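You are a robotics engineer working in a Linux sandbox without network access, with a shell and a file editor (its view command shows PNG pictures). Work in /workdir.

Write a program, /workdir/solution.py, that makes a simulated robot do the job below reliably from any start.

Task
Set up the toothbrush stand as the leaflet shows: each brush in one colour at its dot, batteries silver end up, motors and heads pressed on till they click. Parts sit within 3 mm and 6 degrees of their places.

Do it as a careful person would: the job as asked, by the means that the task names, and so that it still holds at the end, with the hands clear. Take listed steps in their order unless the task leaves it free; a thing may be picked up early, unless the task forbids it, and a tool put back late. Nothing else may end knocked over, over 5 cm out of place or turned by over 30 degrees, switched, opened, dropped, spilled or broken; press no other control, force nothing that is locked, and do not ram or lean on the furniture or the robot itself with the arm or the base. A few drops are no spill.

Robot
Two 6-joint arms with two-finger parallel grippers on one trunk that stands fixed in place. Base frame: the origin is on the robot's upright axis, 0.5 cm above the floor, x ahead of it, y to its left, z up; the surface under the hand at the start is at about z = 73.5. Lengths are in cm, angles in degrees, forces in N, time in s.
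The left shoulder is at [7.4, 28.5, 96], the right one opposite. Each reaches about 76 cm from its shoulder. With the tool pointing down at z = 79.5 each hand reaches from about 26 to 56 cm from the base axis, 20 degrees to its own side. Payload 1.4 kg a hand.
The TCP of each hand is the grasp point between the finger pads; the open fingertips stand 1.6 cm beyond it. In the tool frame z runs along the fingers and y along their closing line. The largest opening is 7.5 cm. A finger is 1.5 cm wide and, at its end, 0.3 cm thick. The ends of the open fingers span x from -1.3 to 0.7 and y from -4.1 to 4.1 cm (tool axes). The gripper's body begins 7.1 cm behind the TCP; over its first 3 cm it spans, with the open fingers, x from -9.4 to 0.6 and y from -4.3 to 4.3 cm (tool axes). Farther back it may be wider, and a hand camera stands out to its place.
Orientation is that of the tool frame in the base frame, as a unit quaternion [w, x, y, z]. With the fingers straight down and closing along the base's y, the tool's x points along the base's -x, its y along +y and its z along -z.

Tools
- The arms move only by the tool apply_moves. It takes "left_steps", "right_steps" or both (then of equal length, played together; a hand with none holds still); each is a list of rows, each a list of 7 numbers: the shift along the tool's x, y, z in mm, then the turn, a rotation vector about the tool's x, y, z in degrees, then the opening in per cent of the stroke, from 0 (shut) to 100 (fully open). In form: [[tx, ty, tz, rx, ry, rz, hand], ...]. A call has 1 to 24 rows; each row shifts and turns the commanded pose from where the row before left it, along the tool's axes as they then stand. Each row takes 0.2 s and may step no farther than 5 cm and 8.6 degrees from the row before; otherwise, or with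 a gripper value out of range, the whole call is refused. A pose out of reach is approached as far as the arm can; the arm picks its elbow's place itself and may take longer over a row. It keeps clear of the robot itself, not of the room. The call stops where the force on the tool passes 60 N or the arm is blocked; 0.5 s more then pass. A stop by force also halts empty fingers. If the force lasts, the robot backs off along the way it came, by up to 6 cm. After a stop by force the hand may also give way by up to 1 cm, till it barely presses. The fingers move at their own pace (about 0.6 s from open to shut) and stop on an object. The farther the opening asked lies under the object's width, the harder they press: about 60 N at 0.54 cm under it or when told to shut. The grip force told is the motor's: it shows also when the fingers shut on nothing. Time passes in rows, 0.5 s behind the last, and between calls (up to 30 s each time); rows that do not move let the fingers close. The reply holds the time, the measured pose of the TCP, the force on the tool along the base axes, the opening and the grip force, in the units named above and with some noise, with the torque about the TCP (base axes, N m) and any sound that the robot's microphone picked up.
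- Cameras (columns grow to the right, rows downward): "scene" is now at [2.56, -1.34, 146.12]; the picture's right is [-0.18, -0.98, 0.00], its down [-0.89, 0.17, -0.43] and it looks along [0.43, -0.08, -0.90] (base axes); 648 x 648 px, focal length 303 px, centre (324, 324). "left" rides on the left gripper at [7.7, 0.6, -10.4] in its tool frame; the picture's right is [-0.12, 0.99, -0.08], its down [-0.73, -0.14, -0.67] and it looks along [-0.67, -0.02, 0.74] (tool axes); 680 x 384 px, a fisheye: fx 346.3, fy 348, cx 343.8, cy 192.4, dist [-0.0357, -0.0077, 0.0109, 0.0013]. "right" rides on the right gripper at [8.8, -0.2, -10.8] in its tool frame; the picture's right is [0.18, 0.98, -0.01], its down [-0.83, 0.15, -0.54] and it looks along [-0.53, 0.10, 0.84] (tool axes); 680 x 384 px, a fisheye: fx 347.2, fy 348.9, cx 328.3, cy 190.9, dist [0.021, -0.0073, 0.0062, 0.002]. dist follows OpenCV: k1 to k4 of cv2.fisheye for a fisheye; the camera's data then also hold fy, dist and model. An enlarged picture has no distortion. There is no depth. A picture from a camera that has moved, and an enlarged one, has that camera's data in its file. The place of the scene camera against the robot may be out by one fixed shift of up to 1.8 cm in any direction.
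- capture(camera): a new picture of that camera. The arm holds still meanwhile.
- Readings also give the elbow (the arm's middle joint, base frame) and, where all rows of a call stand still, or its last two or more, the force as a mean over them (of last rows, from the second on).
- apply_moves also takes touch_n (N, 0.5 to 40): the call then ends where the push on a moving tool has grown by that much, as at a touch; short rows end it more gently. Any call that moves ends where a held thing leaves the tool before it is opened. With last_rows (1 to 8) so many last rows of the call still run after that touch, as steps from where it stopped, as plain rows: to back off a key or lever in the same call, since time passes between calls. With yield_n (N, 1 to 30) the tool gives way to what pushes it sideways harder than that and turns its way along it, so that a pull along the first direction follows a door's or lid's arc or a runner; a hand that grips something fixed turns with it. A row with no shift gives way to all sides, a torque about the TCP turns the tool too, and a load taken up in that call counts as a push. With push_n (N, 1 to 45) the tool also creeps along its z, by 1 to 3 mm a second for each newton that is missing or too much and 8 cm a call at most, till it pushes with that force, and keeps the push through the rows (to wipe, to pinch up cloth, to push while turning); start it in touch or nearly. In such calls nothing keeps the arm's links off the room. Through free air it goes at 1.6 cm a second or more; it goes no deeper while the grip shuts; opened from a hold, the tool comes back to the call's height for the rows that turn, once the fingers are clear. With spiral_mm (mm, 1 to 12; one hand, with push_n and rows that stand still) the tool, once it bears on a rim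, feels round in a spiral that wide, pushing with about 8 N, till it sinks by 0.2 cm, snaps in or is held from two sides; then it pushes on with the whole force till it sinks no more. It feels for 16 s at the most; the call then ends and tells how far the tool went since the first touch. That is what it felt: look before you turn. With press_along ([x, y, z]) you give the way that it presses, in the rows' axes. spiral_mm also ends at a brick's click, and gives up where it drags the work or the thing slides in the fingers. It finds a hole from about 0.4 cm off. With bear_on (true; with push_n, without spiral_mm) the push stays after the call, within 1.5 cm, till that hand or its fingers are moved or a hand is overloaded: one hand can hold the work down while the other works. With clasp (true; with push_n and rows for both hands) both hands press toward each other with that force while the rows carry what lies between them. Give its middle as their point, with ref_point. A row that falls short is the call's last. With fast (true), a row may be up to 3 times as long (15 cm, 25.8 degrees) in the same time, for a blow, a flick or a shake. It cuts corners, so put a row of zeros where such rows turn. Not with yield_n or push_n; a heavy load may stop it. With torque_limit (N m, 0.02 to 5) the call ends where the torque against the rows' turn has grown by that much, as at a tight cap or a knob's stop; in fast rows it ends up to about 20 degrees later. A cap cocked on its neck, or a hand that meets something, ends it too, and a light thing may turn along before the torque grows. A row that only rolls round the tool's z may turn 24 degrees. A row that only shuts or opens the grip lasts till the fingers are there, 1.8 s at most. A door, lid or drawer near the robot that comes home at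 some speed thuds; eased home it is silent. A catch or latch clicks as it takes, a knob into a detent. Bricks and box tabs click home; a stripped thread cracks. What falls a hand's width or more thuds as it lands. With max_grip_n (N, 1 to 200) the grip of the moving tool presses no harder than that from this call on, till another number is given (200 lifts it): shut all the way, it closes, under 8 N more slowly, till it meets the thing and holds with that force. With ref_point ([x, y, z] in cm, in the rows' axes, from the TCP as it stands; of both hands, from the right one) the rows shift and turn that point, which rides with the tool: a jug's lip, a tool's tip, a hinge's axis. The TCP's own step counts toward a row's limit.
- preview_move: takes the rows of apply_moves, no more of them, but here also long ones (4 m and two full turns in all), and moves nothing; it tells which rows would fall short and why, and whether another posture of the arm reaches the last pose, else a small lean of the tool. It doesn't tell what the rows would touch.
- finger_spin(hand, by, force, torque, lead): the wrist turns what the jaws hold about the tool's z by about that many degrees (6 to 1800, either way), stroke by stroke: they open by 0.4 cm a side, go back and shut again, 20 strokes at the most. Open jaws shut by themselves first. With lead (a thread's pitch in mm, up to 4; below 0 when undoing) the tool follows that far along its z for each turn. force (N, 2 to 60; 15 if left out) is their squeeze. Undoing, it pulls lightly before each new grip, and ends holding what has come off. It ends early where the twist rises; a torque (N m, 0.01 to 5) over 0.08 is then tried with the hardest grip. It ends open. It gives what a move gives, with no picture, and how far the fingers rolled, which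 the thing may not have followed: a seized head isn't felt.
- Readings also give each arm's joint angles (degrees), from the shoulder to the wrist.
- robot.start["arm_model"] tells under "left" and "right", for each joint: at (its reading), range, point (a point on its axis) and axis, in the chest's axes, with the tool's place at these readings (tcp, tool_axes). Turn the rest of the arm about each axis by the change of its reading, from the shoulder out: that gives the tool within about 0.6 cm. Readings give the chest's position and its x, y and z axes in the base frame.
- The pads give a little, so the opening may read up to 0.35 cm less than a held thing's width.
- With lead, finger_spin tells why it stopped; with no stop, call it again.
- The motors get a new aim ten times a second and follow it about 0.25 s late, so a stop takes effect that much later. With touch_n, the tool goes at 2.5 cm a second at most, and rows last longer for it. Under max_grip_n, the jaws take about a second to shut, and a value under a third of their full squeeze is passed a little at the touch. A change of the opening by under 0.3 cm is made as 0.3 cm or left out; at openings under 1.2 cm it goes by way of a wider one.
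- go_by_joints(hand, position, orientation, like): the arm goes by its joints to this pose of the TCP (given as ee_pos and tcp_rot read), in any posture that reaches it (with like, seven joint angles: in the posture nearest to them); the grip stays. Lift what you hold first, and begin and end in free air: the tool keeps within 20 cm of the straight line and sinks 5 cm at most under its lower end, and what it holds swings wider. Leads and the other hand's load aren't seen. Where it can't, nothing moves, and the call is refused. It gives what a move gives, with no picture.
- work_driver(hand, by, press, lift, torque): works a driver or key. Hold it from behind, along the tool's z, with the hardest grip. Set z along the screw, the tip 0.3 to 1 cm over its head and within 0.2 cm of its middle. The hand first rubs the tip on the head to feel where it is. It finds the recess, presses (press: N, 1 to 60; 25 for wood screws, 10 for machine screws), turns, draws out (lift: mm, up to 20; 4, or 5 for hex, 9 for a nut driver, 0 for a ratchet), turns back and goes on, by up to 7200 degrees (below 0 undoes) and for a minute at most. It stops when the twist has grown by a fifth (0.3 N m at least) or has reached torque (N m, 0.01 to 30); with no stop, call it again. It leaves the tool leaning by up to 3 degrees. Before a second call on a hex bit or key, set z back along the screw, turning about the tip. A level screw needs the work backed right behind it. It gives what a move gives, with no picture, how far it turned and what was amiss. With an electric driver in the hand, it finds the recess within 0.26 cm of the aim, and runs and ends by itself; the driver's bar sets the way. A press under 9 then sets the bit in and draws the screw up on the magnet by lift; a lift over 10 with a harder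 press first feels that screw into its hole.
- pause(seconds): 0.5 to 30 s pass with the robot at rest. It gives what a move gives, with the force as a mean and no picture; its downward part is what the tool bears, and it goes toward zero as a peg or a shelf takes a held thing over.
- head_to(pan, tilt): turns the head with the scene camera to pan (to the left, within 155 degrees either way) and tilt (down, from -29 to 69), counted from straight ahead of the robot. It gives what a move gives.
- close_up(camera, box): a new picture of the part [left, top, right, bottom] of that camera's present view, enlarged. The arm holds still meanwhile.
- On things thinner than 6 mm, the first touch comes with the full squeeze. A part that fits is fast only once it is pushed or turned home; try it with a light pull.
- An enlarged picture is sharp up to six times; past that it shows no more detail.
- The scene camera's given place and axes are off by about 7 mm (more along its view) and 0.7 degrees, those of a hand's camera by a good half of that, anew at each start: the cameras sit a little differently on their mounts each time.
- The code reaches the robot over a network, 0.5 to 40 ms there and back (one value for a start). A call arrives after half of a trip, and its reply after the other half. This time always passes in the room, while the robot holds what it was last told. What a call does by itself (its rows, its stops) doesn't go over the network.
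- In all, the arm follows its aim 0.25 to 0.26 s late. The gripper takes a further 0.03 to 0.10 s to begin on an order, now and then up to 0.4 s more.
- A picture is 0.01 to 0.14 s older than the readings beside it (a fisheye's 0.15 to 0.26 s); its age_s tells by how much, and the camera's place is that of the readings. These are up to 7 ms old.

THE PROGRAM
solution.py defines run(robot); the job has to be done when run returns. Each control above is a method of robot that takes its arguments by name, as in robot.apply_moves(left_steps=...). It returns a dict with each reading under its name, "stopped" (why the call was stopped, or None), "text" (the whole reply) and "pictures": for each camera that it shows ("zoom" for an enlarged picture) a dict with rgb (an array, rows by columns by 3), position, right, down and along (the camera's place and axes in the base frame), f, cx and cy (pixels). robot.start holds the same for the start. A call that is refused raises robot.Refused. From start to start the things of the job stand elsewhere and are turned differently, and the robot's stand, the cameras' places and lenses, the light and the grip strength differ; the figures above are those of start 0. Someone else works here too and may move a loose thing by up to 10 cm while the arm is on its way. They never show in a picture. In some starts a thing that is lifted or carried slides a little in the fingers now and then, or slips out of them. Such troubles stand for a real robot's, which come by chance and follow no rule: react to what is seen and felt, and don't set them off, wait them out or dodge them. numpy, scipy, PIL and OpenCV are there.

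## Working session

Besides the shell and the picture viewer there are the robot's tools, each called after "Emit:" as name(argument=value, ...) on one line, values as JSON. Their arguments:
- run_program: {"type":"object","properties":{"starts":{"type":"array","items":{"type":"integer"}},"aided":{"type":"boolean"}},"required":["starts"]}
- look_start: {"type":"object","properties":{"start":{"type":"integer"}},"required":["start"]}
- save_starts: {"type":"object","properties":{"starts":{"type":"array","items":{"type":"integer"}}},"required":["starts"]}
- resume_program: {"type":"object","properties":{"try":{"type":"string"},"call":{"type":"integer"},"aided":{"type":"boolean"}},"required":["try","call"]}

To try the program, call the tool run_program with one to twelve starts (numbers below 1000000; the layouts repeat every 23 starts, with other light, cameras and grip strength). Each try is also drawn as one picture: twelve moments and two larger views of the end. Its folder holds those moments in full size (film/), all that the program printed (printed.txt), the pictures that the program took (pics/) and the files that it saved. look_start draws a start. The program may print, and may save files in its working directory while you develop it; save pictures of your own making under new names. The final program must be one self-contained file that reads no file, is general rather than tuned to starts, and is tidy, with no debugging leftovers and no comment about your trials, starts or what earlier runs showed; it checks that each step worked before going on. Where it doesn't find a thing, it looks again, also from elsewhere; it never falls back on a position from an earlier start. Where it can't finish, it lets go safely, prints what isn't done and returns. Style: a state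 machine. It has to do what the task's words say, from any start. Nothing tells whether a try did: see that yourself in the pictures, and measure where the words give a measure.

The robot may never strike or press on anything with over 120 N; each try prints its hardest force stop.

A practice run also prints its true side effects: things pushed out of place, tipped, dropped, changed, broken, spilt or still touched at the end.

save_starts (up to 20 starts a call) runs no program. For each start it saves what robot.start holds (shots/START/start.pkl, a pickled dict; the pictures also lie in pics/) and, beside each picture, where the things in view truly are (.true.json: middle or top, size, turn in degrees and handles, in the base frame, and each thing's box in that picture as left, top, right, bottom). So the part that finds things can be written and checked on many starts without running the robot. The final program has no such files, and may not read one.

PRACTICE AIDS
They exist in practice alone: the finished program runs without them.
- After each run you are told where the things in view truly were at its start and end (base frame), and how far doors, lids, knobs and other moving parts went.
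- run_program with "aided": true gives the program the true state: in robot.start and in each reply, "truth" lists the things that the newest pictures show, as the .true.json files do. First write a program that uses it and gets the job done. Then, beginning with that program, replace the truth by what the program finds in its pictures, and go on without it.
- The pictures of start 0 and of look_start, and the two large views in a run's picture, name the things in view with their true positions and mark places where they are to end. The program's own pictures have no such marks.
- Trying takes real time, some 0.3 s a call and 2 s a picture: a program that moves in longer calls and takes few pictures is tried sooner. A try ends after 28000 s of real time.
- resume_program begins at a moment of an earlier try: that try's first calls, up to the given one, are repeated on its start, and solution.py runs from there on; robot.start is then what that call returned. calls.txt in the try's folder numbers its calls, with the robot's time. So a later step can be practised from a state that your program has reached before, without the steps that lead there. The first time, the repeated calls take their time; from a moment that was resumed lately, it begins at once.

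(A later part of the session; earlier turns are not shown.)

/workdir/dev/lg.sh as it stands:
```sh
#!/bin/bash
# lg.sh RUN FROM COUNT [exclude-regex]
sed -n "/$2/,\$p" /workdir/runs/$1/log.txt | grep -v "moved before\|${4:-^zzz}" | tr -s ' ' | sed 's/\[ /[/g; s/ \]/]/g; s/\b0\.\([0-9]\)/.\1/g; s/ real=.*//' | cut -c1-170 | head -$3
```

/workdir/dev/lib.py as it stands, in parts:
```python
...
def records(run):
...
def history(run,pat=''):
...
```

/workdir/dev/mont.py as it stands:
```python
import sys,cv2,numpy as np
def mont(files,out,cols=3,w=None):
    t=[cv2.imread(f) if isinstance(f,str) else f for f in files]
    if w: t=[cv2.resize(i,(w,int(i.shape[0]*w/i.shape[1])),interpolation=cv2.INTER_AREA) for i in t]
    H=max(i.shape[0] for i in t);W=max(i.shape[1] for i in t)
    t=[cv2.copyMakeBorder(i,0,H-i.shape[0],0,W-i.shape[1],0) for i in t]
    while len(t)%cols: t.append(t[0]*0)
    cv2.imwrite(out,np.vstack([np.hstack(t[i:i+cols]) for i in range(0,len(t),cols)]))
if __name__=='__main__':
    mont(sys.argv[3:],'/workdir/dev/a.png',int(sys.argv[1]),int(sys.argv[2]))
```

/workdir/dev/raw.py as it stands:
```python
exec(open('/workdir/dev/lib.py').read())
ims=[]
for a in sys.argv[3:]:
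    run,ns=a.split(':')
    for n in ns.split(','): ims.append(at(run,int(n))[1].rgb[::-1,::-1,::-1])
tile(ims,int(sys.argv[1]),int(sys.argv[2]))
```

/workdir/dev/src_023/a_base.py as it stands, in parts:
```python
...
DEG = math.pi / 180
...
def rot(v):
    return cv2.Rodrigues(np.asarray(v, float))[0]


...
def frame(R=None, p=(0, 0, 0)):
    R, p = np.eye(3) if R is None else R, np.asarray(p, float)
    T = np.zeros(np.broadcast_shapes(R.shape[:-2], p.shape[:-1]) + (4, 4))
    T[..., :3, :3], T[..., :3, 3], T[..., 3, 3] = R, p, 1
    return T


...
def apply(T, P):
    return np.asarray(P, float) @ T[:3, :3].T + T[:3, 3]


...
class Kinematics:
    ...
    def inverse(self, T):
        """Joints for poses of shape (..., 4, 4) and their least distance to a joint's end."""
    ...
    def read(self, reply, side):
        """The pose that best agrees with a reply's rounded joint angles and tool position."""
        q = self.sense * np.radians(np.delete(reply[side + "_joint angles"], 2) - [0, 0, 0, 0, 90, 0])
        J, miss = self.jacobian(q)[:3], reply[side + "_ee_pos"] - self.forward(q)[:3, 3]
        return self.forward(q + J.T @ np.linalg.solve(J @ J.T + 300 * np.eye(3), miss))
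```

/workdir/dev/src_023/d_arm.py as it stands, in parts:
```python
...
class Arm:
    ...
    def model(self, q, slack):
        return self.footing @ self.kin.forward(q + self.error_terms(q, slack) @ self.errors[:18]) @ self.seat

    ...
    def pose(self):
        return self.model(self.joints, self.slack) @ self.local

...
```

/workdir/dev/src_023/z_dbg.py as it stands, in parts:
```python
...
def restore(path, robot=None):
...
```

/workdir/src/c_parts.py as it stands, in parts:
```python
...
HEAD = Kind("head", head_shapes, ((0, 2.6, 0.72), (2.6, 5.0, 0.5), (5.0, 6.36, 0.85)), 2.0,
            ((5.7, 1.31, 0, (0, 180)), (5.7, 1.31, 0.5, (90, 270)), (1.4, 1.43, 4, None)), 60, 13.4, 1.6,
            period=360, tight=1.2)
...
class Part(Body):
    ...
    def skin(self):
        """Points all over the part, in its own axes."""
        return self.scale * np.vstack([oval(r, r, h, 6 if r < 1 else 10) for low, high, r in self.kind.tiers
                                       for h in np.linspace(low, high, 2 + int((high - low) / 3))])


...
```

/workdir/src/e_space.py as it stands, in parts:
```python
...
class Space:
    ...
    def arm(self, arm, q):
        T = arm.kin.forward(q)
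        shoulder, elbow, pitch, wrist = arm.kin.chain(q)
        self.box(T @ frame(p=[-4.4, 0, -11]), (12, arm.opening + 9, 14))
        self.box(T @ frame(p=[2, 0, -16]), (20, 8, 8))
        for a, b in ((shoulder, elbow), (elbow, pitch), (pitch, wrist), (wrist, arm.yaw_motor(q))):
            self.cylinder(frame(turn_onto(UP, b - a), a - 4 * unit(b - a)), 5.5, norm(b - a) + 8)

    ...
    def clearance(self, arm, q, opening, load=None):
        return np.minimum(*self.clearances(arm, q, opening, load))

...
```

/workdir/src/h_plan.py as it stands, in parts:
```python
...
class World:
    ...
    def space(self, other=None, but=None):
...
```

View /workdir/dev/a.png

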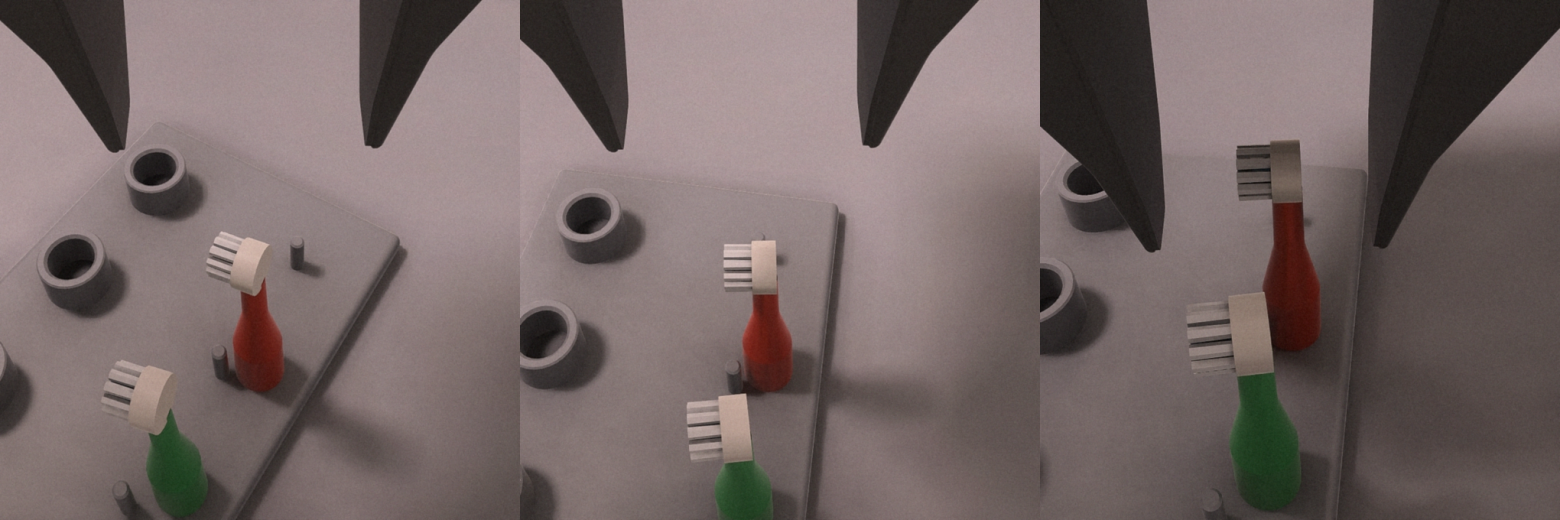

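```bash
cd /workdir && cat src/d_arm.py src/e_space.py; cat dev/lib.py
```

```text
# -------------------------------------------------------------------- arms

FULL_OPENING = 7.5
REST = (26, 32, 97, -80, 15)    # x, y, z, course and lean of the left hand; the right one mirrors it
STIFFNESS = np.array([80, 80, 80, 12, 10, 10]) * 100.0    # N cm per radian
FRICTION = np.array([0.55, 1.0, 0.7, 0.6, 0.75, 0.65]) * DEG
# The errors of an arm, six to a row: joint offsets, sag, play, the tool's seat, the arm's footing.
ERROR_MEAN = np.ravel([[0, 0.28, -0.18, 0.5, 0, 0], [0.03, 0.08, 0.27, 0.56, 0.09, 0.07],
                       [-0.18, -0.06, -0.02, -0.06, -0.09, -0.06], [0.1, 0, 0, 0, 0, 0], [0, 0, 0, 0, -1, 0]])
ERROR_SIZE = np.ravel([[0.4, 0.3, 0.45, 2.2, 2.0, 2.5], [0.03, 0.1, 0.15, 0.3, 0.07, 0.06],
                       [0.03] * 6, [0.06, 0.06, 0.08, 0.2, 0.2, 0.2], [0.45, 0.35, 0.2, 0.35, 0.35, 0.05]])


class Trouble(Exception):
    """A step didn't go as it should."""


class Arm:
    """One arm with its gripper and camera. Poses are true ones unless they are called read or aimed."""

    def __init__(self, robot, side):
        self.robot, self.side, self.reply = robot, side, robot.start
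        self.outward = 1 if side == "left" else -1
        self.kin = Kinematics(robot.start["arm_model"][side], np.array(robot.start["chest position"]))
        self.ends = self.kin.low.copy(), self.kin.high.copy()
        self.reading = self.aim = self.kin.read(robot.start, side)
        self.lens = robot.start["pictures"][side]
        self.mount = inv(self.reading) @ camera_pose(self.lens)
        self.mount_fix = np.eye(4)
        self.set_errors(ERROR_MEAN)
        self.lag = np.array([-FRICTION, FRICTION])
        self.breakaway = np.full((2, 6), 1.2 * DEG)
        self.slack = np.zeros(6)
        self.gap = FULL_OPENING
        self.held = self.hold = self.other = None
        self.heard, self.adrift = "", True
        self.rest = self.side_posture(*REST)

    def side_posture(self, x, y, z, course, lean):
        return self.kin.inverse(frame(leaning(self.outward * course * DEG, lean * DEG), [x, self.outward * y, z]))[0]

    # The motors' readings against the truth.

    def error_terms(self, q, slack):
        """What each joint error adds to each joint, for read joints (..., 6) and the way that they last turned."""
        shoulder, elbow, pitch, wrist = self.kin.chain(q)
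        hand = (self.kin.forward(q) @ [-4.4, 0, -9, 1])[..., :3]
        plane = about(2, q[..., 0]) @ about(1, q[..., 1:4].sum(-1))
        masses = [((shoulder + elbow) / 2, 1.3), ((elbow + pitch) / 2, 1.0), ((pitch + 3 * wrist) / 4, 0.85), (hand, 0.7)]
        terms = np.zeros(q.shape + (18,))
        terms[..., :6] = np.eye(6)
        for i, at in enumerate((shoulder, elbow, pitch, wrist)):
            moment = sum(0.098 * m * np.cross(UP, p - at) for p, m in masses[i:])
            terms[..., i + 1, 6 + i] = (moment * plane[..., 0 if i == 3 else 1]).sum(-1)
        terms[..., 3, 10], terms[..., 4, 11] = np.tanh(terms[..., 3, 8] / 0.08), np.tanh(terms[..., 4, 9] / 0.08)
        terms[..., 12:] = np.eye(6) * slack
        return terms * DEG

    def model(self, q, slack):
        return self.footing @ self.kin.forward(q + self.error_terms(q, slack) @ self.errors[:18]) @ self.seat

    def joints_for(self, T):
        """The joints that are read when the tool truly is at T."""
        true = q = self.kin.inverse(inv(self.footing) @ T @ inv(self.seat @ self.local))[0]
        for _ in range(3):
            q = true - self.error_terms(q, self.slack) @ self.errors[:18]
        return q

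    def set_errors(self, errors):
        self.errors, self.local = errors, np.eye(4)
        self.seat = frame(rot(errors[21:24] * DEG), errors[18:21])
        self.footing = frame(rot(errors[27:] * DEG), self.kin.base + errors[24:27]) @ frame(p=-self.kin.base)
        offset = self.error_terms(self.joints, 0.0) @ errors[:18]
        self.kin.low, self.kin.high = self.ends[0] + np.maximum(offset, 0), self.ends[1] + np.minimum(offset, 0)

    def relocate(self, pose):
        """Takes a pose that was seen as the tool's true one, and reckons on from there."""
        self.local = inv(self.model(self.joints, self.slack)) @ pose
        if self.held:
            self.held.pose = pose @ self.hold

    @property
    def joints(self):
        return self.kin.inverse(self.reading)[0]

    @property
    def strain(self):
        return self.kin.inverse(self.aim)[0] - self.joints

    @property
    def pose(self):
        return self.model(self.joints, self.slack) @ self.local

    @property
    def posture(self):
        return self.kin.inverse(self.pose)[0]

    @property
    def opening(self):
        return self.reply[self.side + "_opening"]

    @property
    def heard_click(self):
        return any(line.startswith("heard") and ("click" in line or "snap" in line) for line in self.heard.splitlines())

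    @property
    def force(self):
        return np.array(self.reply.get(self.side + "_mean force", self.reply[self.side + "_wrist_force"]))

    # Moves.

    def note(self, reply):
        """Takes in a move's reply. Where the robot cut the move short, its aim is no longer the one that was sent."""
        self.reply, self.reading = reply, self.kin.read(reply, self.side)
        self.heard += reply["text"] + "\n"
        if self.held:
            self.held.pose = self.pose @ self.hold
        if reply["stopped"]:
            for arm in (self, self.other):
                arm.reading = arm.aim = arm.kin.read(reply, arm.side)
                arm.adrift = True
            raise Trouble(reply["stopped"])
        pressed = -self.kin.jacobian(self.joints)[:3].T @ self.force / STIFFNESS * (self.force[2] > 8)
        astray = (np.abs(self.strain - pressed) > np.radians([5, 6, 7, 7, 7, 7]) + 0.006 * max(self.force[2], 0)).any()
        if "out of reach" in reply["text"] or astray:
            log('astray', self.strain / DEG, pressed / DEG, self.force)  #DBG
            self.aim, self.adrift = self.kin.forward(self.joints + pressed), True
            raise Trouble("the arm fell short")

    def play(self, aims, still=2, **options):
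        """Aims the motors at each set of joints in turn, a row apiece, and then rests for some rows."""
        rows, aim, hand = [], self.aim, 100 * self.gap / FULL_OPENING
        for q in aims:
            goal = self.kin.forward(np.clip(q, self.ends[0] + [0, 0, 2 * DEG, 0, 0, 0], self.ends[1]))
            d = difference(goal, aim)
            for left in range(max(1, math.ceil(max(norm(d[:3]) / 4.9, norm(d[3:]) / (8.5 * DEG)))), 0, -1):
                step = inv(aim) @ between(aim, goal, 1 / left)
                rows.append([*(step[:3, 3] * 10), *(rotvec(step[:3, :3]) / DEG), hand])
                aim = aim @ step
            aim = goal
        rows += [[0, 0, 0, 0, 0, 0, hand]] * still
        for i in range(0, len(rows), 24):
            for row in np.array(rows[i:i + 24]):
                self.aim = self.aim @ frame(rot(row[3:6] * DEG), row[:3] / 10)
            steps = {self.side + "_steps": np.array(rows[i:i + 24], float).tolist()}
            self.note(self.robot.apply_moves(**steps, **options))

    def give(self, q, point):
        """How far the aim has to run ahead of each joint, for each newton that a point of the tool presses down with."""
        return -self.kin.jacobian(q, point)[2] / STIFFNESS

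    def lead(self, way):
        """How far the aim has to run ahead of joints that turn this way, to overcome their friction."""
        return np.where(way > 0, self.lag[1], self.lag[0])

    def learn_lag(self, travel):
        """Takes the lag of the joints that have just come far enough to show it."""
        for j in np.flatnonzero(np.abs(travel) > 1.2 * DEG):
            lag = self.lag[int(travel[j] > 0)]
            lag[j] += 0.4 * (np.clip(self.strain[j], *sorted(np.sign(travel[j]) * FRICTION[j] * np.array([-0.3, 2.2]))) - lag[j])

    def follow(self, postures, pace=1.0, still=2, **options):
        """Goes through true postures, easing in and out, with the aim running ahead of the friction."""
        bends = np.vstack([self.joints, self.joints_for(self.kin.forward(np.array(postures)))])
        path = np.vstack([np.linspace(a, b, 8) for a, b in zip(bends, bends[1:])])
        T = self.kin.forward(path)
        shift = np.linalg.norm(np.diff(T[:, :3, 3], axis=0), axis=1)
        turn = np.linalg.norm(np.diff(T[:, :3, :3], axis=0), axis=(1, 2)) / math.sqrt(2)
        effort = np.r_[0, np.cumsum(np.maximum(shift / 3.5, turn / (7 * DEG)) / pace + 1e-9)]
        count = math.ceil(effort[-1] + 2.4)
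        speed = np.minimum(np.minimum(np.arange(1, count + 1) / 2.5, np.arange(count, 0, -1) / 4.5), 1)
        ticks = np.r_[0, np.cumsum(speed)] / speed.sum() * effort[-1]
        q = np.stack([np.interp(ticks, effort, path[:, j]) for j in range(6)], 1)
        aims, ahead, run = [], self.strain, np.zeros(6)
        for before, after in zip(q, q[1:]):
            step = after - before
            run = np.where(step * run < 0, step, run + step)
            ahead = np.where(np.abs(run) > 0.08 * DEG, self.lead(run), ahead)
            aims.append(after + ahead)
        self.slack = np.where(np.abs(run) > 0.3 * DEG, np.sign(run), self.slack)
        self.play(aims, still, **options)
        if still > 2:
            self.learn_lag(run)

    def line(self, T, pace=1.0, still=2, **options):
        start = self.pose
        count = math.ceil(norm(T[:3, 3] - start[:3, 3]) / 1.5 + 1e-6)
        poses = np.array([between(start, T, (i + 1) / count) for i in range(count)])
        self.follow(self.kin.inverse(poses)[0], pace, still, **options)

    def pulse(self, steps):
        """Turns joints by small steps. A joint that is eased along sticks and jumps; a short pulse moves it finely."""
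        start, ways = self.joints, ((steps > 0).astype(int), range(6))
        rest = start + self.lag.mean(0)
        kick = np.sign(steps) * (self.breakaway[ways] + np.minimum(np.abs(steps), 0.6 * DEG))
        self.play([rest + steps + kick, rest + steps], 0)
        got = self.joints - start
        short = np.clip(np.sign(steps) * (steps - got), -0.3 * DEG, 0.3 * DEG)
        self.breakaway[ways] = np.clip(self.breakaway[ways] + 0.8 * short, 0.3 * DEG, 2.8 * DEG)
        self.slack = np.where(np.abs(got) > 0.15 * DEG, np.sign(got), self.slack)

    def landing(self, point, target):
        """For a point of the tool that a turn of the shoulder takes to the target's height: that turn,
        by how much the point then misses the target, and how each joint moves its landing place."""
        at = apply(self.pose, point)
        J = self.kin.jacobian(self.posture, at)[:3]
        turn = (target[2] - at[2]) / J[2, 1]
        return turn, (at + turn * J[:, 1] - target)[:2], J[:2] - np.outer(J[:2, 1], J[2] / J[2, 1])

    def poise(self, point, target, within):
        """Trims the arm until the shoulder alone would take a point of the tool onto the target."""
        for attempt in range(8):
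            _, miss, effect = self.landing(point, target)
            if norm(miss) < within and (attempt or np.abs(self.strain - self.lag.mean(0)).max() < 0.5 * DEG):
                break
            used, steps = [3 if norm(effect[:, 3]) > 8 else 2, 4], np.zeros(6)
            steps[used] = np.clip(np.linalg.lstsq(effect[:, used], -miss, rcond=0.05)[0], -1.2 * DEG, 1.2 * DEG)
            self.pulse(steps * (np.abs(steps) * np.linalg.norm(effect, axis=0) > 0.5 * within))
        log('poise', attempt, used if attempt else '', self.landing(point, target)[1], apply(self.pose, point)[2] - target[2], 'fold', (self.joints[2] - self.kin.bend) / DEG)  #DBG

    def dip(self, point, target, within=0.2):
        """Takes a point of the tool to the target's height by the shoulder alone, which makes for a true arc.
        Tells whether it got there."""
        def there():
            return abs(apply(self.pose, point)[2] - target[2]) < within

        for _ in range(4):
            if not there():
                turn, shoulder = np.clip(self.landing(point, target)[0], -6 * DEG, 6 * DEG), np.eye(6)[1]
                lead = max(self.lead(turn)[1], self.strain[1], key=lambda ahead: ahead * turn)
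                rest = self.joints + np.where(shoulder, lead, self.lag.mean(0))
                self.slack = np.where(shoulder, np.sign(turn), self.slack)
                self.play([rest + s * turn * shoulder for s in np.linspace(0, 1, 2 + int(abs(turn) / (0.5 * DEG)))], 1)
                log('dipped', apply(self.pose, point) - target, self.strain[1] / DEG)  #DBG
        return there()

    def grip(self, gap, squeeze=None):
        """Opens or shuts the fingers to a gap in cm."""
        self.gap = float(np.clip(gap, 0, FULL_OPENING))
        q = self.joints  #DBG
        self.play([], 2, **({} if squeeze is None else {"max_grip_n": squeeze}))
        if np.abs(self.joints - q).max() > 0.1 * DEG: log('creep', gap, (self.joints - q) / DEG, self.strain / DEG)  #DBG

    def anchor(self):
        """Gives the robot the aim outright, so that the rows from here on start from a known pose."""
        x, y, z, w = Rotation.from_matrix(self.aim[:3, :3]).as_quat().tolist()
        try:
            self.note(self.robot.go_by_joints(hand=self.side, position=self.aim[:3, 3].tolist(),
                                              orientation=[w, x, y, z]))
            self.adrift = False
        except self.robot.Refused:
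            log('anchor refused')  #DBG
            self.adrift = True

    # Pictures.

    def look(self, point=None, size=14.0):
        """The camera's whole view, or an enlarged one that spans size (cm) around a point."""
        if point is None:
            picture = self.robot.capture(camera=self.side)["pictures"][self.side]
            self.reading = camera_pose(picture) @ inv(self.mount)
        else:
            whole = View(self.lens, self.pose @ self.mount_fix @ self.mount)
            half = int(np.clip(size / 2 / whole.pixel_size(point), 56, whole.size.min() / 2))
            u, v = np.clip(whole.project(point), half, whole.size - half).astype(int).tolist()
            box = [u - half, v - half, u + half, v + half]
            picture = self.robot.close_up(camera=self.side, box=box)["pictures"]["zoom"]
        snap(self, picture)  #DBG
        return HandView(picture, self, point)

    def body(self, pose=None):
        """The arm as a camera sees it."""
        pose = self.pose if pose is None else pose
        q = self.kin.inverse(pose)[0]
        shoulder, elbow, pitch, wrist = self.kin.chain(q)
        ends = [(self.kin.base - 5 * UP, shoulder, 6), (shoulder, elbow, 5), (elbow, pitch, 5),
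                (pitch, apply(pose, [-4.4, 0, -12]), 4), (wrist, self.yaw_motor(q), 4.2)]
        links = [rod(apply(inv(pose), a), apply(inv(pose), b), r) for a, b, r in ends]
        return Body(finger_shapes(self.opening) + palm_shapes(self.opening) + links, pose)

    def yaw_motor(self, q):
        return self.kin.chain(q)[3] - 6.0 * (about(2, q[..., 0]) @ about(1, q[..., 1:4].sum(-1)))[..., 0]
< truncated lines 285-330 >
... side walls may face, since the robot doesn't stand square to the room.
WALL_WAYS = np.array([heading(side * (90 + skew) * DEG) for side in (1, -1) for skew in (-24, -8, 8, 24)])


def raised(T, height):
    """The tool's pose that much higher. Close to the robot's shelf it also swerves forward, to pass it;
    at first only along the fingers' faces."""
    x, y, z = np.moveaxis(T[..., :3, 3:], -2, 0)
    height, need = np.asarray(height)[..., None], np.maximum(24.5 - x, 0) * (np.abs(y) < 46) * (z < 90)
    along = unit(np.cross(T[..., :3, 1], UP))
    early, late = np.clip(0.7 * height, 0, np.minimum(need, 1.4)), np.clip(height - 2.0, 0, np.maximum(need - 1, 0))
    return shifted(T, height * UP + early * along * along[..., :1] ** 3 + late * heading(0))


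class Space:
    """What an arm has to keep clear of: a floor, and boxes and cylinders."""

    def __init__(self, floor, other=None, walls=np.inf):
        self.floor, self.solids, self.walls = floor, [], walls
        self.box(shifted(SHELF[0], -1.2 * UP), np.add(SHELF[1], 2.4))
        self.cylinder(frame(p=[0, 0, 60]), 4, 80)
        for y in (-30, 30):
            self.cylinder(frame(p=[6, y, 89]), 6, 10)
        if other:
            self.arm(other, other.posture)

    def box(self, foot, size):
        self.add(foot, np.array(size) / 2, False)

    def cylinder(self, foot, radius, height):
        self.add(foot, np.array([radius, radius, height / 2]), True)

    def add(self, foot, half, rounded):
        middle = foot @ frame(p=half * UP)
        self.solids.append((middle, half, rounded, np.abs(middle[:3, :3]) @ half + FAR))

    def part(self, part):
        for low, high, r in part.scale * np.array(part.kind.tiers):
            self.cylinder(part.pose @ frame(p=low * UP), r, high - low)

    def arm(self, arm, q):
        T = arm.kin.forward(q)
        shoulder, elbow, pitch, wrist = arm.kin.chain(q)
        self.box(T @ frame(p=[-4.4, 0, -11]), (12, arm.opening + 9, 14))
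        self.box(T @ frame(p=[2, 0, -16]), (20, 8, 8))
        for a, b in ((shoulder, elbow), (elbow, pitch), (pitch, wrist), (wrist, arm.yaw_motor(q))):
            self.cylinder(frame(turn_onto(UP, b - a), a - 4 * unit(b - a)), 5.5, norm(b - a) + 8)

    def distances(self, P, r):
        """How far balls, with centres P and radii r, are from the solids."""
        x, y, z = np.ascontiguousarray(P.T)
        least = np.full(len(P), FAR)
        for middle, half, rounded, reach in self.solids:
            c = middle[:3, 3]
            i = np.flatnonzero(np.abs(y - c[1]) < reach[1] + r)
            i = i[(np.abs(x[i] - c[0]) < reach[0] + r[i]) & (np.abs(z[i] - c[2]) < reach[2] + r[i])]
            if len(i):
                d = np.abs((P[i] - c) @ middle[:3, :3])
                d = np.c_[np.hypot(d[:, 0], d[:, 1]), d[:, 2]] - half[1:] if rounded else d - half
                away = np.linalg.norm(np.maximum(d, 0), axis=1) + np.minimum(d.max(1), 0)
                least[i] = np.minimum(least[i], away - r[i])
        return least

    def clearances(self, arm, q, opening, load=None):
        """For each posture, the arm's least distance from the solids and walls, and from the floor.
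        The farther from the fingertips, the less exactly its place is known."""
        (centres, radii), tool = arm.balls(q, opening, load), arm.kin.forward(q)
        sizes = radii + np.minimum(0.035 * np.linalg.norm(centres - tool[:, None, :3, 3], axis=2), 0.6)
        solids = self.distances(centres.reshape(-1, 3), sizes.ravel()).reshape(sizes.shape).min(1)
        shoulder, elbow = arm.kin.chain(q)[:2]
        camera, upper = (tool @ arm.mount)[:, :3, 3] - shoulder, unit(elbow - shoulder)
        own = np.linalg.norm(camera - np.maximum((camera * upper).sum(1), 0)[:, None] * upper, axis=1) - 7
        walls = (self.walls - centres[:, radii > 1] @ WALL_WAYS.T - radii[radii > 1, None]).min((1, 2))
        return np.min([solids, own, walls], 0), (centres[..., 2] - radii).min(1) - self.floor

    def hides(self, point, eyes):
        """Whether something stands between a point and each of some eyes."""
        line = (point + np.linspace(0.2, 0.85, 6)[:, None, None] * (eyes - point)).reshape(-1, 3)
        return self.distances(line, np.full(len(line), 0.3)).reshape(6, -1).min(0) < 0

    def clearance(self, arm, q, opening, load=None):
        return np.minimum(*self.clearances(arm, q, opening, load))

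    def route(self, arm, goal):
        """Postures that take the arm and its load to the goal: straight up, across, and straight down."""
        load = apply(arm.hold, arm.held.skin()) if arm.held else None
        opening = arm.opening if arm.held else max(arm.gap, arm.opening)
        start, kin, chance = arm.posture, arm.kin, np.random.default_rng(1)

        def clear(q, headroom=0.0):
            solids, floor = self.clearances(arm, q, opening, load)
            return np.minimum(solids, floor - headroom)

        def nearest(T):
            q = kin.inverse(T)[0]
            return np.clip(q, kin.low + np.array([2, 2, 14, 2, 2, 2]) * DEG, kin.high - 2 * DEG)

        def column(q):
            qs = np.vstack([q, nearest(raised(kin.forward(q), np.arange(1, 17) * 1.5))])
            room = clear(np.vstack([qs, (qs[1:] + qs[:-1]) / 2]))
            good = np.minimum(room[1:len(qs)], room[len(qs):]) >= min(room[0] - 0.45, 0.5)
            return qs[:1 + int(np.cumprod(good).sum())]

        ends = [column(start), column(goal)]
        # An empty hand crosses above all loose things if it can, since one of them may have been moved.
        far = norm((kin.forward(goal) - arm.pose)[:2, 3]) > 4
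        headroom = TALLEST - 1 if far and not arm.held else 0
        tops = np.array([end[-1] for end in ends])
        at_tops = np.maximum(clear(tops) - 0.05, [-FAR, 0.05])

        def spare(q):
            """The room beyond what is needed; close to the ends, no more is needed than there is."""
            near = (at_tops + 0.1 * np.linalg.norm((q[:, None] - tops) * LEVERS, axis=2)).min(1)
            return clear(q, height) - np.clip(near, least, need)

        for need, least, height, extra in ((2, 2, headroom, 20), (2, 2, 0, 60), (2, 0.7, 0, 60), (1, 0.4, 0, 100), (0.4, -FAR, 0, 150)):
            mix = chance.uniform(-0.3, 1.3, (extra, 1)).clip(0, 1)
            spread = chance.uniform([-14, -14, 0], [14, 14, 24], (extra, 3)) * chance.uniform(0.2, 1, (extra, 1))
            vias = nearest(shifted(kin.forward(start + mix * (goal - start)), spread))
            vias[::5, 1:5] = np.radians([-5, 90, 65, 0])
            path = cheapest_path(*ends, vias, spare)
            if path is not None:
                return path
        return None


def cheapest_path(first, last, vias, room):
    """Postures from the foot of one free chain of postures to the foot of another, by any vias, keeping room >= 0."""
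    nodes = np.vstack([first, last, vias])
    spots, index = nodes * LEVERS, np.arange(len(nodes))
    runs = spots - spots[:, None]
    cost = np.linalg.norm(runs, axis=2) + 1e-6
    chain = np.r_[np.zeros(len(first)), np.ones(len(last)), 2 + np.arange(len(vias))]
    known = (np.abs(index[:, None] - index) == 1) & (chain[:, None] == chain)
    free = room(nodes) >= 0
    graph = np.where(known, 0.7 * cost, (cost + 2) * (free[:, None] & free))
    for _ in range(150):
        before = dijkstra(graph, indices=0, return_predecessors=True)[1]
        if before[len(first)] < 0:
            break
        path = [len(first)]
        while path[0]:
            path.insert(0, before[path[0]])
        for a, b in zip(path, path[1:]):
            share = np.linspace(0, 1, 3 + int(cost[a, b]))[:, None]
            rooms = np.zeros(1) if known[a, b] else room(nodes[a] + share * (nodes[b] - nodes[a]))
            if rooms.min() < -0.05:
                worst = (spots[a] + share[rooms.argmin()] * runs[a, b] - spots)[:, None]
                along = np.clip((worst * runs).sum(2) / cost ** 2, 0, 1)[..., None]
                graph[(np.linalg.norm(worst - along * runs, axis=2) < 0.5 - 1.5 * rooms.min()) & ~known] = 0
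                break
            known[a, b] = True
        else:
            return nodes[path[1:]]
    return None
import pickle,json,glob,sys,time,os
for _f in sorted(glob.glob('/workdir/src/*.py')): exec(compile(open(_f).read(),_f,'exec'))
sys.path.insert(0,'/workdir/dev')
from mont import mont
DBG['file']=sys.stdout
def quiet(): DBG['file']=open('/dev/null','w')
def draw(view,bodies,others=(),z=1,col=(0,255,255),sp=5):
    im=cv2.resize(view.rgb[:,:,::-1],None,fx=z,fy=z,interpolation=cv2.INTER_CUBIC).copy()
    for b in bodies:
        o=Outline(view,b,[x for x in (*bodies,*others) if x is not b],sp)
        for u in view.project(o.P): cv2.circle(im,tuple(int(x) for x in np.round(((u+.5)*z-.5)*16)),12,col,-1,cv2.LINE_AA,4)
    return im
def records(run):
    out=[]
    with open(run+'/rec.pkl','rb') as f:
        while True:
            try: out.append(pickle.load(f))
            except EOFError: break
    fs=sorted((f for f in glob.glob(run+'/pics/*.png') if not os.path.basename(f).startswith('000_')),key=lambda f:int(os.path.basename(f).split('_')[0]))
    es=[e for e in out[1:] if e['r'] and e['r']['pictures']]
    for e,f in zip(es,fs[len(fs)-len(es):]): e['file']=f
    return out
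class End(BaseException): pass
class Replay:
    class Refused(Exception): pass
    def __init__(s,run):
        s.replay=True; s.run=run; s.L=records(run); s.i=0; s.start=s.full(s.L[0])
    def full(s,e):
        r=dict(e['r']); r['pictures']={c:dict(p,rgb=cv2.imread(e.get('file') or '%s/pics/000_%s.png'%(s.run,c))[:,:,::-1].copy()) for c,p in r['pictures'].items()}; return r
    def __getattr__(s,name):
        def call(**k):
            s.i+=1
            if s.i>=len(s.L) or s.L[s.i]['name']!=name: raise End(s.i,name)
            if s.L[s.i]['r'] is None: raise s.Refused()
            return s.full(s.L[s.i])
        return call
def truth(start):
    T={}
    for c in('scene','left','right'):
        for t in json.load(open(f'/workdir/shots/{start if os.path.exists(f"/workdir/shots/{start}") else start%23}/pics/000_{c}.true.json'))['things']:
            if 'centre' in t: T[t['name']+(str([round(c) for c in t['centre'][:2]]) if t['name']=='battery' else '')]=t
    return T
def shape_ba(items,build,par,names,iters=3,reach=2,prior=None):
    """items: (view, body, others, info); frees each body's pose and the named parameters"""
    for it in range(iters):
        base=build(par); pert=[build({**par,n:par[n]+1e-5}) for n in names]
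        H=np.eye(len(names))*4.0; g=np.zeros(len(names)); keep=[]; res=[]
        for v,b,oth,info in items:
            b.shapes=base
            o=Outline(v,b,oth,4.0,1.3)
            if len(o.P)<10: continue
            step=4.0*v.pixel_size(b.point(b.shapes[0].middle))
            off,pw=o.match(1,reach); pk=range(len(off)),(pw**2/(1+(off/(.4*reach))**2)**1.5).argmax(1); off,pw=off[pk],pw[pk]; G=o.gradient(); P0=b.edges(v.eye,step)[0]
            cols=[]
            for s in pert:
                P1=Body(s,b.pose,b.scale).edges(v.eye,step)[0]
                cols.append(((P1-P0)[o.index]*G).sum(1)/1e-5 if P1.shape==P0.shape and np.abs(P1-P0).max()<1e-3 else None)
            if any(c is None for c in cols): continue
            A=np.array(cols).T; J=np.c_[G,np.cross(o.P-b.pose[:3,3],G)]
            w=pw/(1+(off/(0.4*reach))**2)**1.5
            Hi=np.linalg.inv((J.T*w)@J+info); C=(A.T*w)@J
            H+=(A.T*w)@A-C@Hi@C.T; g+=(A.T*w)@off-C@Hi@((J.T*w)@off)
            keep.append((b,Hi,J,w,off,A)); res.append(off[pw>.3])
        d=np.linalg.solve(H,g)
        for n,x in zip(names,d): par[n]+=x
        for b,Hi,J,w,off,A in keep: b.pose=nudged(b.pose,Hi@((J.T*w)@(off-A@d)))
    sd=np.sqrt(np.diag(np.linalg.inv(H)))
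    print(len(keep),'med res %.2f'%np.median(np.abs(np.concatenate(res))),' '.join('%s=%.3f(%.3f)'%(n,par[n],s) for n,s in zip(names,sd)))
    base=build(par)
    for v,b,_,_ in items: b.shapes=base
View.open=None
def true_parts(start):
    out=[]
    for n,t in truth(start).items():
        for k in (HANDLE,BATTERY,MOTOR,HEAD,TUBE,BEAKER):
            if k.name in t['name']:
                c='black' if k is BATTERY else t['name'].split()[0]
                out.append((k,c,np.array(t['centre']),t['yaw'],t['tilt']))
    return out
View.dark=None
_recs={}
def at(run,n):
    """the job at the picture call n, and the view of that call"""
    run=run if run.startswith('/') else glob.glob('/workdir/runs/'+run)[0]
    if run not in _recs: _recs[run]={e['n']:e for e in records(run)}
    job=restore(run+'/ck/v_%d.pkl'%n); e=_recs[run][n]
    arm=job.arms[e['k']['camera']=='right']
    pic=dict(list(e['r']['pictures'].values())[0],rgb=cv2.imread(e['file'])[:,:,::-1].copy())
    v=HandView(pic,arm); v.n=n
    if job.leg: v.focus=job.leg.part.middle
    return job,v
def show(*a): pass
def tile(ims,cols,w):
    ims=[cv2.resize(i,(w,w*i.shape[0]//i.shape[1]),interpolation=cv2.INTER_AREA) for i in ims]; h=max(i.shape[0] for i in ims)
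    ims=[np.pad(i,((0,h-i.shape[0]),(0,0),(0,0))) for i in ims]; ims+=[ims[0]*0]*(-len(ims)%cols)
    cv2.imwrite('/workdir/dev/a.png',np.vstack([np.hstack(ims[i:i+cols]) for i in range(0,len(ims),cols)]))
U=np.repeat([1,DEG],3)
def moves(run,job,side):
    """(n, aim joints, read joints, reply) for each move of an arm"""
    arm=job.arms[side=='right']; aim=arm.aim; out=[]
    for e in records(run):
        if not e['r']: continue
        if e['name']=='go_by_joints' and e['k']['hand']==side:
            w,x,y,z=e['k']['orientation']; aim=frame(Rotation.from_quat([x,y,z,w]).as_matrix(),e['k']['position'])
        elif e['name']=='apply_moves' and side+'_steps' in e['k']:
            for r in e['k'][side+'_steps']: aim=aim@frame(rot(np.radians(r[3:6])),np.array(r[:3])/10)
        else: continue
        out.append((e['n'],arm.kin.inverse(aim)[0],arm.kin.inverse(read_pose(e['r'],side))[0],e['r']))
    return out
def read_pose(reply, side):
    w, x, y, z = reply[side + "_tcp_rot"]
    return frame(Rotation.from_quat([x, y, z, w]).as_matrix(), reply[side + "_ee_pos"])
def history(run,pat=''):
    last={}
    for e in records(run if run.startswith('/') else glob.glob('/workdir/runs/'+run)[0]):
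        for t in (e['r'] or {}).get('truth') or []:
            if 'centre' not in t or pat not in t['name']: continue
            v=np.r_[t['centre'],t['tilt']/20,t['yaw']/20 if t['name'].endswith(('stand','head','tube')) else 0]
            if not any(np.abs(v-o).max()<.15 for o in last.setdefault(t['name'],[])[-(6 if t['name']=='battery' else 1):]):
                last[t['name']].append(v); print(e['n'],t['name'],t['centre'],t['yaw'],t['tilt'],t['foot_top_z'])

def true_at(run,n,name):
    run=run if run.startswith('/') else glob.glob('/workdir/runs/'+run)[0]
    if run not in _recs: _recs[run]={e['n']:e for e in records(run)}
    return [t for t in _recs[run][n]['r']['truth'] if re.search(name,t['name']) and 'centre' in t]
import re
```

```bash
cd /workdir && sed -n 283,330p src/d_arm.py; sed -n 1,10p src/e_space.py; cat > dev/t65.py <<'E'
exec(open('/workdir/dev/lib.py').read())
np.set_printoptions(precision=2,suppress=True,linewidth=200)
run=glob.glob('/workdir/runs/'+sys.argv[1])[0]; n=int(sys.argv[2]); m=int(sys.argv[3])
job=restore(run+'/ck/ck_%d.pkl'%n); arm=job.leg.arm
print(job.state, arm.pose[:3,3], arm.held and arm.held.pose[:3,3], 'strain',arm.strain/DEG)
for p in job.world.parts:
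    if p.kind is HEAD: print(p,p.state,p.middle)
sp=job.world.space(arm.other); aim=arm.aim
for e in records(run):
    if n<e['n']<=m and e['name']=='apply_moves' and arm.side+'_steps' in e['k']:
        for r in e['k'][arm.side+'_steps']:
            aim=aim@frame(rot(np.radians(r[3:6])),np.array(r[:3])/10)
            q=arm.kin.inverse(aim)[0]; T=arm.model(q,arm.slack)@arm.local
            print(e['n'],(T@arm.hold)[:3,3] if arm.held else T[:3,3],q/DEG,sp.clearance(arm,arm.kin.inverse(T)[0][None],arm.opening,apply(arm.hold,arm.held.skin()) if arm.held else None))
E
python3 dev/t65.py 028_start101 655 657 | head -22; grep -n "^ *65[3-8]" runs/028_start101/calls.txt | cut -c1-200
```

```text
    def yaw_motor(self, q):
        return self.kin.chain(q)[3] - 6.0 * (about(2, q[..., 0]) @ about(1, q[..., 1:4].sum(-1)))[..., 0]

    def balls(self, q, opening, load=None):
        """Centres (n, m, 3) and radii (m) of balls that fill the arm in true postures q, with a load's points."""
        hand = np.vstack([hand_balls(opening), np.r_[self.mount[:3, 3] + [0.5, 0, -0.9], 2.1]])
        if load is not None:
            hand = np.vstack([hand, np.c_[load, np.zeros(len(load))]])
        shoulder, elbow, pitch, _ = self.kin.chain(q)
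        links = [self.yaw_motor(q), (shoulder + 2 * elbow) / 3] + [elbow + s * (pitch - elbow) for s in np.linspace(0, 1, 5)]
        centres = np.concatenate([apply_each(self.kin.forward(q), hand[:, :3]), np.stack(links, 1)], 1)
        return centres, np.r_[hand[:, 3], np.full(len(links), 4.3)]


class HandView(View):
    """A picture from a hand, with the state of the arm that took it."""

    def __init__(self, picture, arm, focus=None):
        self.arm, self.joints, self.slack, self.own, self.focus = arm, arm.joints, arm.slack, arm.body(), focus
        self.mount = inv(arm.reading) @ camera_pose(picture)
        super().__init__(picture, arm.pose @ self.in_tool)
        self.robot = [*TRUNK, arm.other.body()]
        self.error = 0.04      # how well (cm) it is placed against the spot on the stand that it looks at
        self.n = DBG['n']  #DBG

    @property
    def in_tool(self):
        return self.arm.mount_fix @ self.mount

    @property
    def tool(self):
        return self.pose @ inv(self.in_tool)

    @property
    def screens(self):
        self.own.pose = self.tool
        return [self.own, *self.robot]

    def remodel(self):
        self.pose = self.arm.model(self.joints, self.slack) @ self.in_tool


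# -------------------------------------------------------------- free space

FAR = 3.5       # clearances over this aren't told apart
TALLEST = 12    # no loose part is taller
LEVERS = (35, 35, 28, 20, 16, 9)    # about how far (cm) each joint moves the hand in a radian
# The ways that the side walls may face, since the robot doesn't stand square to the room.
WALL_WAYS = np.array([heading(side * (90 + skew) * DEG) for side in (1, -1) for skew in (-24, -8, 8, 24)])

State.CARRY [ 38.11 -43.2   82.77] [ 38.51 -43.11  77.42] strain [ 0.15 -2.15 -0.61  0.66 -0.07  0.12]
blue head home [32.04  9.01 89.22]
red head held [ 38.51 -43.14  80.39]
green head loose [ 35.51 -45.82  77.47]
656 [ 39.31 -43.28  79.84] [-19.04  22.45 106.8   47.    -7.07 -74.07] [2.99]
656 [ 40.14 -41.86  80.72] [-15.92  22.41 104.72  48.83  -6.11 -71.44] [3.5]
656 [ 40.74 -39.42  79.8 ] [-11.81  25.7  102.19  50.33  -5.85 -68.44] [3.5]
656 [ 41.84 -37.05  80.47] [ -7.71  26.3   99.66  51.82  -5.6  -65.45] [3.5]
656 [ 42.72 -34.64  81.11] [ -3.76  26.89  97.22  53.26  -5.35 -62.57] [3.5]
656 [ 43.42 -32.13  81.75] [  0.19  27.47  94.78  54.69  -5.11 -59.68] [3.5]
656 [ 43.92 -29.57  82.39] [  4.09  28.05  92.37  56.11  -4.86 -56.84] [3.5]
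656 [ 44.21 -26.99  83.02] [  7.9   28.61  90.02  57.5   -4.62 -54.05] [3.5]
656 [ 44.31 -24.36  83.64] [ 11.72  29.17  87.66  58.89  -4.39 -51.27] [3.5]
656 [ 44.2  -21.75  84.25] [ 15.46  29.73  85.35  60.25  -4.15 -48.53] [3.5]
656 [ 43.9  -19.15  84.85] [ 19.17  30.28  83.06  61.6   -3.92 -45.83] [3.5]
656 [ 43.41 -16.55  85.45] [ 22.87  30.82  80.78  62.95  -3.69 -43.12] [3.5]
656 [ 42.73 -14.02  86.04] [ 26.5   31.36  78.53  64.27  -3.46 -40.47] [3.5]
656 [ 41.86 -11.53  86.62] [ 30.12  31.89  76.3   65.58  -3.24 -37.83] [3.5]
656 [40.81 -9.09 87.19] [ 33.73  32.43  74.07  66.9   -3.01 -35.19] [3.5]
656 [39.6  -6.74 87.75] [ 37.28  32.95  71.88  68.19  -2.79 -32.6 ] [3.5]
656 [38.22 -4.48 88.3 ] [ 40.82  33.47  69.69  69.48  -2.57 -30.02] [3.5]
656 [36.67 -2.3  88.85] [ 44.35  34.    67.51  70.76  -2.35 -27.44] [3.5]
653:653 991.9 s apply_moves
654:654 993.0 s apply_moves
655:655 994.5 s apply_moves
656:656 999.9 s apply_moves
657:657 1000.8 s apply_moves
658:658 1000.8 s close_up
```

```bash
cd /workdir && dev/lg.sh 028_start101 '^\[748\]' 44 'stand\|base' | cut -c1-150; python3 - <<'E'
exec(open('/workdir/dev/lib.py').read())
history('028_start101','holder')
E
python3 dev/raw.py 4 400 028_start101:753,766,780,1429
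```

```text
[748] check red head [.91] [0. -.01 .02 -.29 .02 .41] True
[748] == CHOOSE red head t=1086
[748] leg green head right cost 2.79 g -5.00 .30 skew .00 2 [29.86 -1.45 86.26]
[748] == APPROACH green head t=1086
[753] loose green head .66 .41 [-1.38 .71 -.07 .14 -.05 -110.1]
[753] TROUBLE the green head isn't where it was
[753] == RECOVER green head t=1099
[756] == CHOOSE green head t=1104
[756] == SEARCH green head t=1104
[762] census green head .45 [31.54 -44.38 74.45] False True
[762] == CHOOSE green head t=1113
[762] leg green head right cost 22.46 g -90.00 1.10 skew .00 None [47.62 -21.07 74.42]
[762] == APPROACH green head t=1113
[764] loose green head .86 .95 [.69 -.32 .21 -86.5 23.9 1.37]
[764] == CHOOSE green head t=1147
[764] leg green head right cost 23.13 g -85.00 1.35 skew .00 None [47.62 -21.07 74.42]
[764] == APPROACH green head t=1147
[766] loose green head .86 .93 [-.27 .06 .32 -.14 .3 .17]
[766] == GRASP green head t=1179
[775] poise 7 [3, 4] [-.69 .43] .85 fold 109.19
[776] dipped [-.18 .17 .77] 2.85
[777] dipped [-.16 .18 .71] 3.80
[778] dipped [-.17 .14 .69] 4.21
[779] dipped [-.16 .13 .68] 4.54
[780] loose green head .85 .94 [-.06 .06 .08 -.19 .11 .12]
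[780] grasp miss [-.15 -.06 .59] gap 4.42
[788] poise 7 [3, 4] [-.53 .32] .71 fold 104.83
[789] dipped [-.07 .14 .68] 2.55
[790] dipped [-.08 .13 .64] 3.26
[791] dipped [-.1 .12 .62] 3.92
[792] dipped [-.08 .16 .59] 4.24
[793] loose green head .84 .94 [-.01 .08 .06 .12 .07 .06]
[793] grasp miss [-.14 -.09 .51] gap 4.42
[801] poise 7 [3, 4] [-.47 .32] .65 fold 101.25
[802] dipped [-.1 .14 .62] 2.45
[803] dipped [-.12 .13 .59] 3.25
[804] dipped [-.11 .1 .53] 3.60
[805] dipped [-.13 .14 .54] 3.82
[806] loose green head .81 .93 [-.08 .04 .02 -.08 .21 .01]
[806] grasp miss [-.15 -.1 .48] gap 4.42
[814] poise 7 [3, 4] [-.4 .29] .61 fold 97.96
[815] dipped [-.09 .12 .61] 2.41
[816] dipped [-.11 .11 .56] 3.19
[817] dipped [-.1 .1 .54] 3.76
0 spares holder [35.0, -41.1, 74.7] -132.0 0 [73.6, 75.7]
654 spares holder [34.6, -41.0, 74.7] -133.0 0 [73.6, 75.7]
878 spares holder [34.4, -40.9, 74.7] -133.0 0 [73.6, 75.7]
937 spares holder [34.2, -40.8, 74.7] -133.0 0 [73.6, 75.7]
1024 spares holder [34.0, -40.7, 74.7] -133.0 0 [73.6, 75.7]
1092 spares holder [33.8, -40.6, 74.7] -133.0 0 [73.6, 75.7]
1140 spares holder [33.6, -40.5, 74.7] -134.0 0 [73.6, 75.7]
1185 spares holder [33.4, -40.4, 74.7] -134.0 0 [73.6, 75.7]
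1226 spares holder [33.3, -40.2, 74.7] -134.0 0 [73.6, 75.7]
1267 spares holder [33.1, -40.2, 74.7] -134.0 0 [73.6, 75.7]
1285 spares holder [32.9, -40.1, 74.7] -135.0 0 [73.6, 75.7]
1339 spares holder [32.7, -39.9, 74.7] -135.0 0 [73.6, 75.7]
1371 spares holder [32.5, -39.9, 74.7] -135.0 0 [73.6, 75.7]
1398 spares holder [32.3, -39.7, 74.7] -135.0 0 [73.6, 75.7]
1401 spares holder [31.9, -39.6, 74.7] -137.0 0 [73.6, 75.7]
1417 spares holder [31.9, -39.6, 76.4] -138.0 12 [73.6, 79.1]
1418 spares holder [45.1, -17.6, 75.6] -102.0 7 [73.6, 77.6]
1423 spares holder [45.5, -17.5, 74.9] -100.0 3 [73.6, 76.2]
1424 spares holder [45.5, -17.5, 74.7] -100.0 0 [73.6, 75.7]
1436 spares holder [45.7, -17.6, 74.7] -100.0 0 [73.6, 75.7]
1437 spares holder [45.9, -17.5, 74.7] -99.0 0 [73.6, 75.7]
1438 spares holder [46.2, -17.4, 74.7] -99.0 0 [73.6, 75.7]
1439 spares holder [46.5, -17.2, 74.7] -98.0 0 [73.6, 75.7]
1440 spares holder [46.8, -17.0, 74.7] -98.0 0 [73.6, 75.7]
1458 spares holder [47.0, -17.0, 74.7] -97.0 0 [73.6, 75.7]
1503 spares holder [47.2, -17.0, 74.7] -97.0 0 [73.6, 75.7]
1550 spares holder [46.7, -17.8, 75.6] -88.0 6 [73.6, 77.5]
1551 spares holder [45.7, -13.4, 74.7] -138.0 0 [73.6, 75.7]
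```

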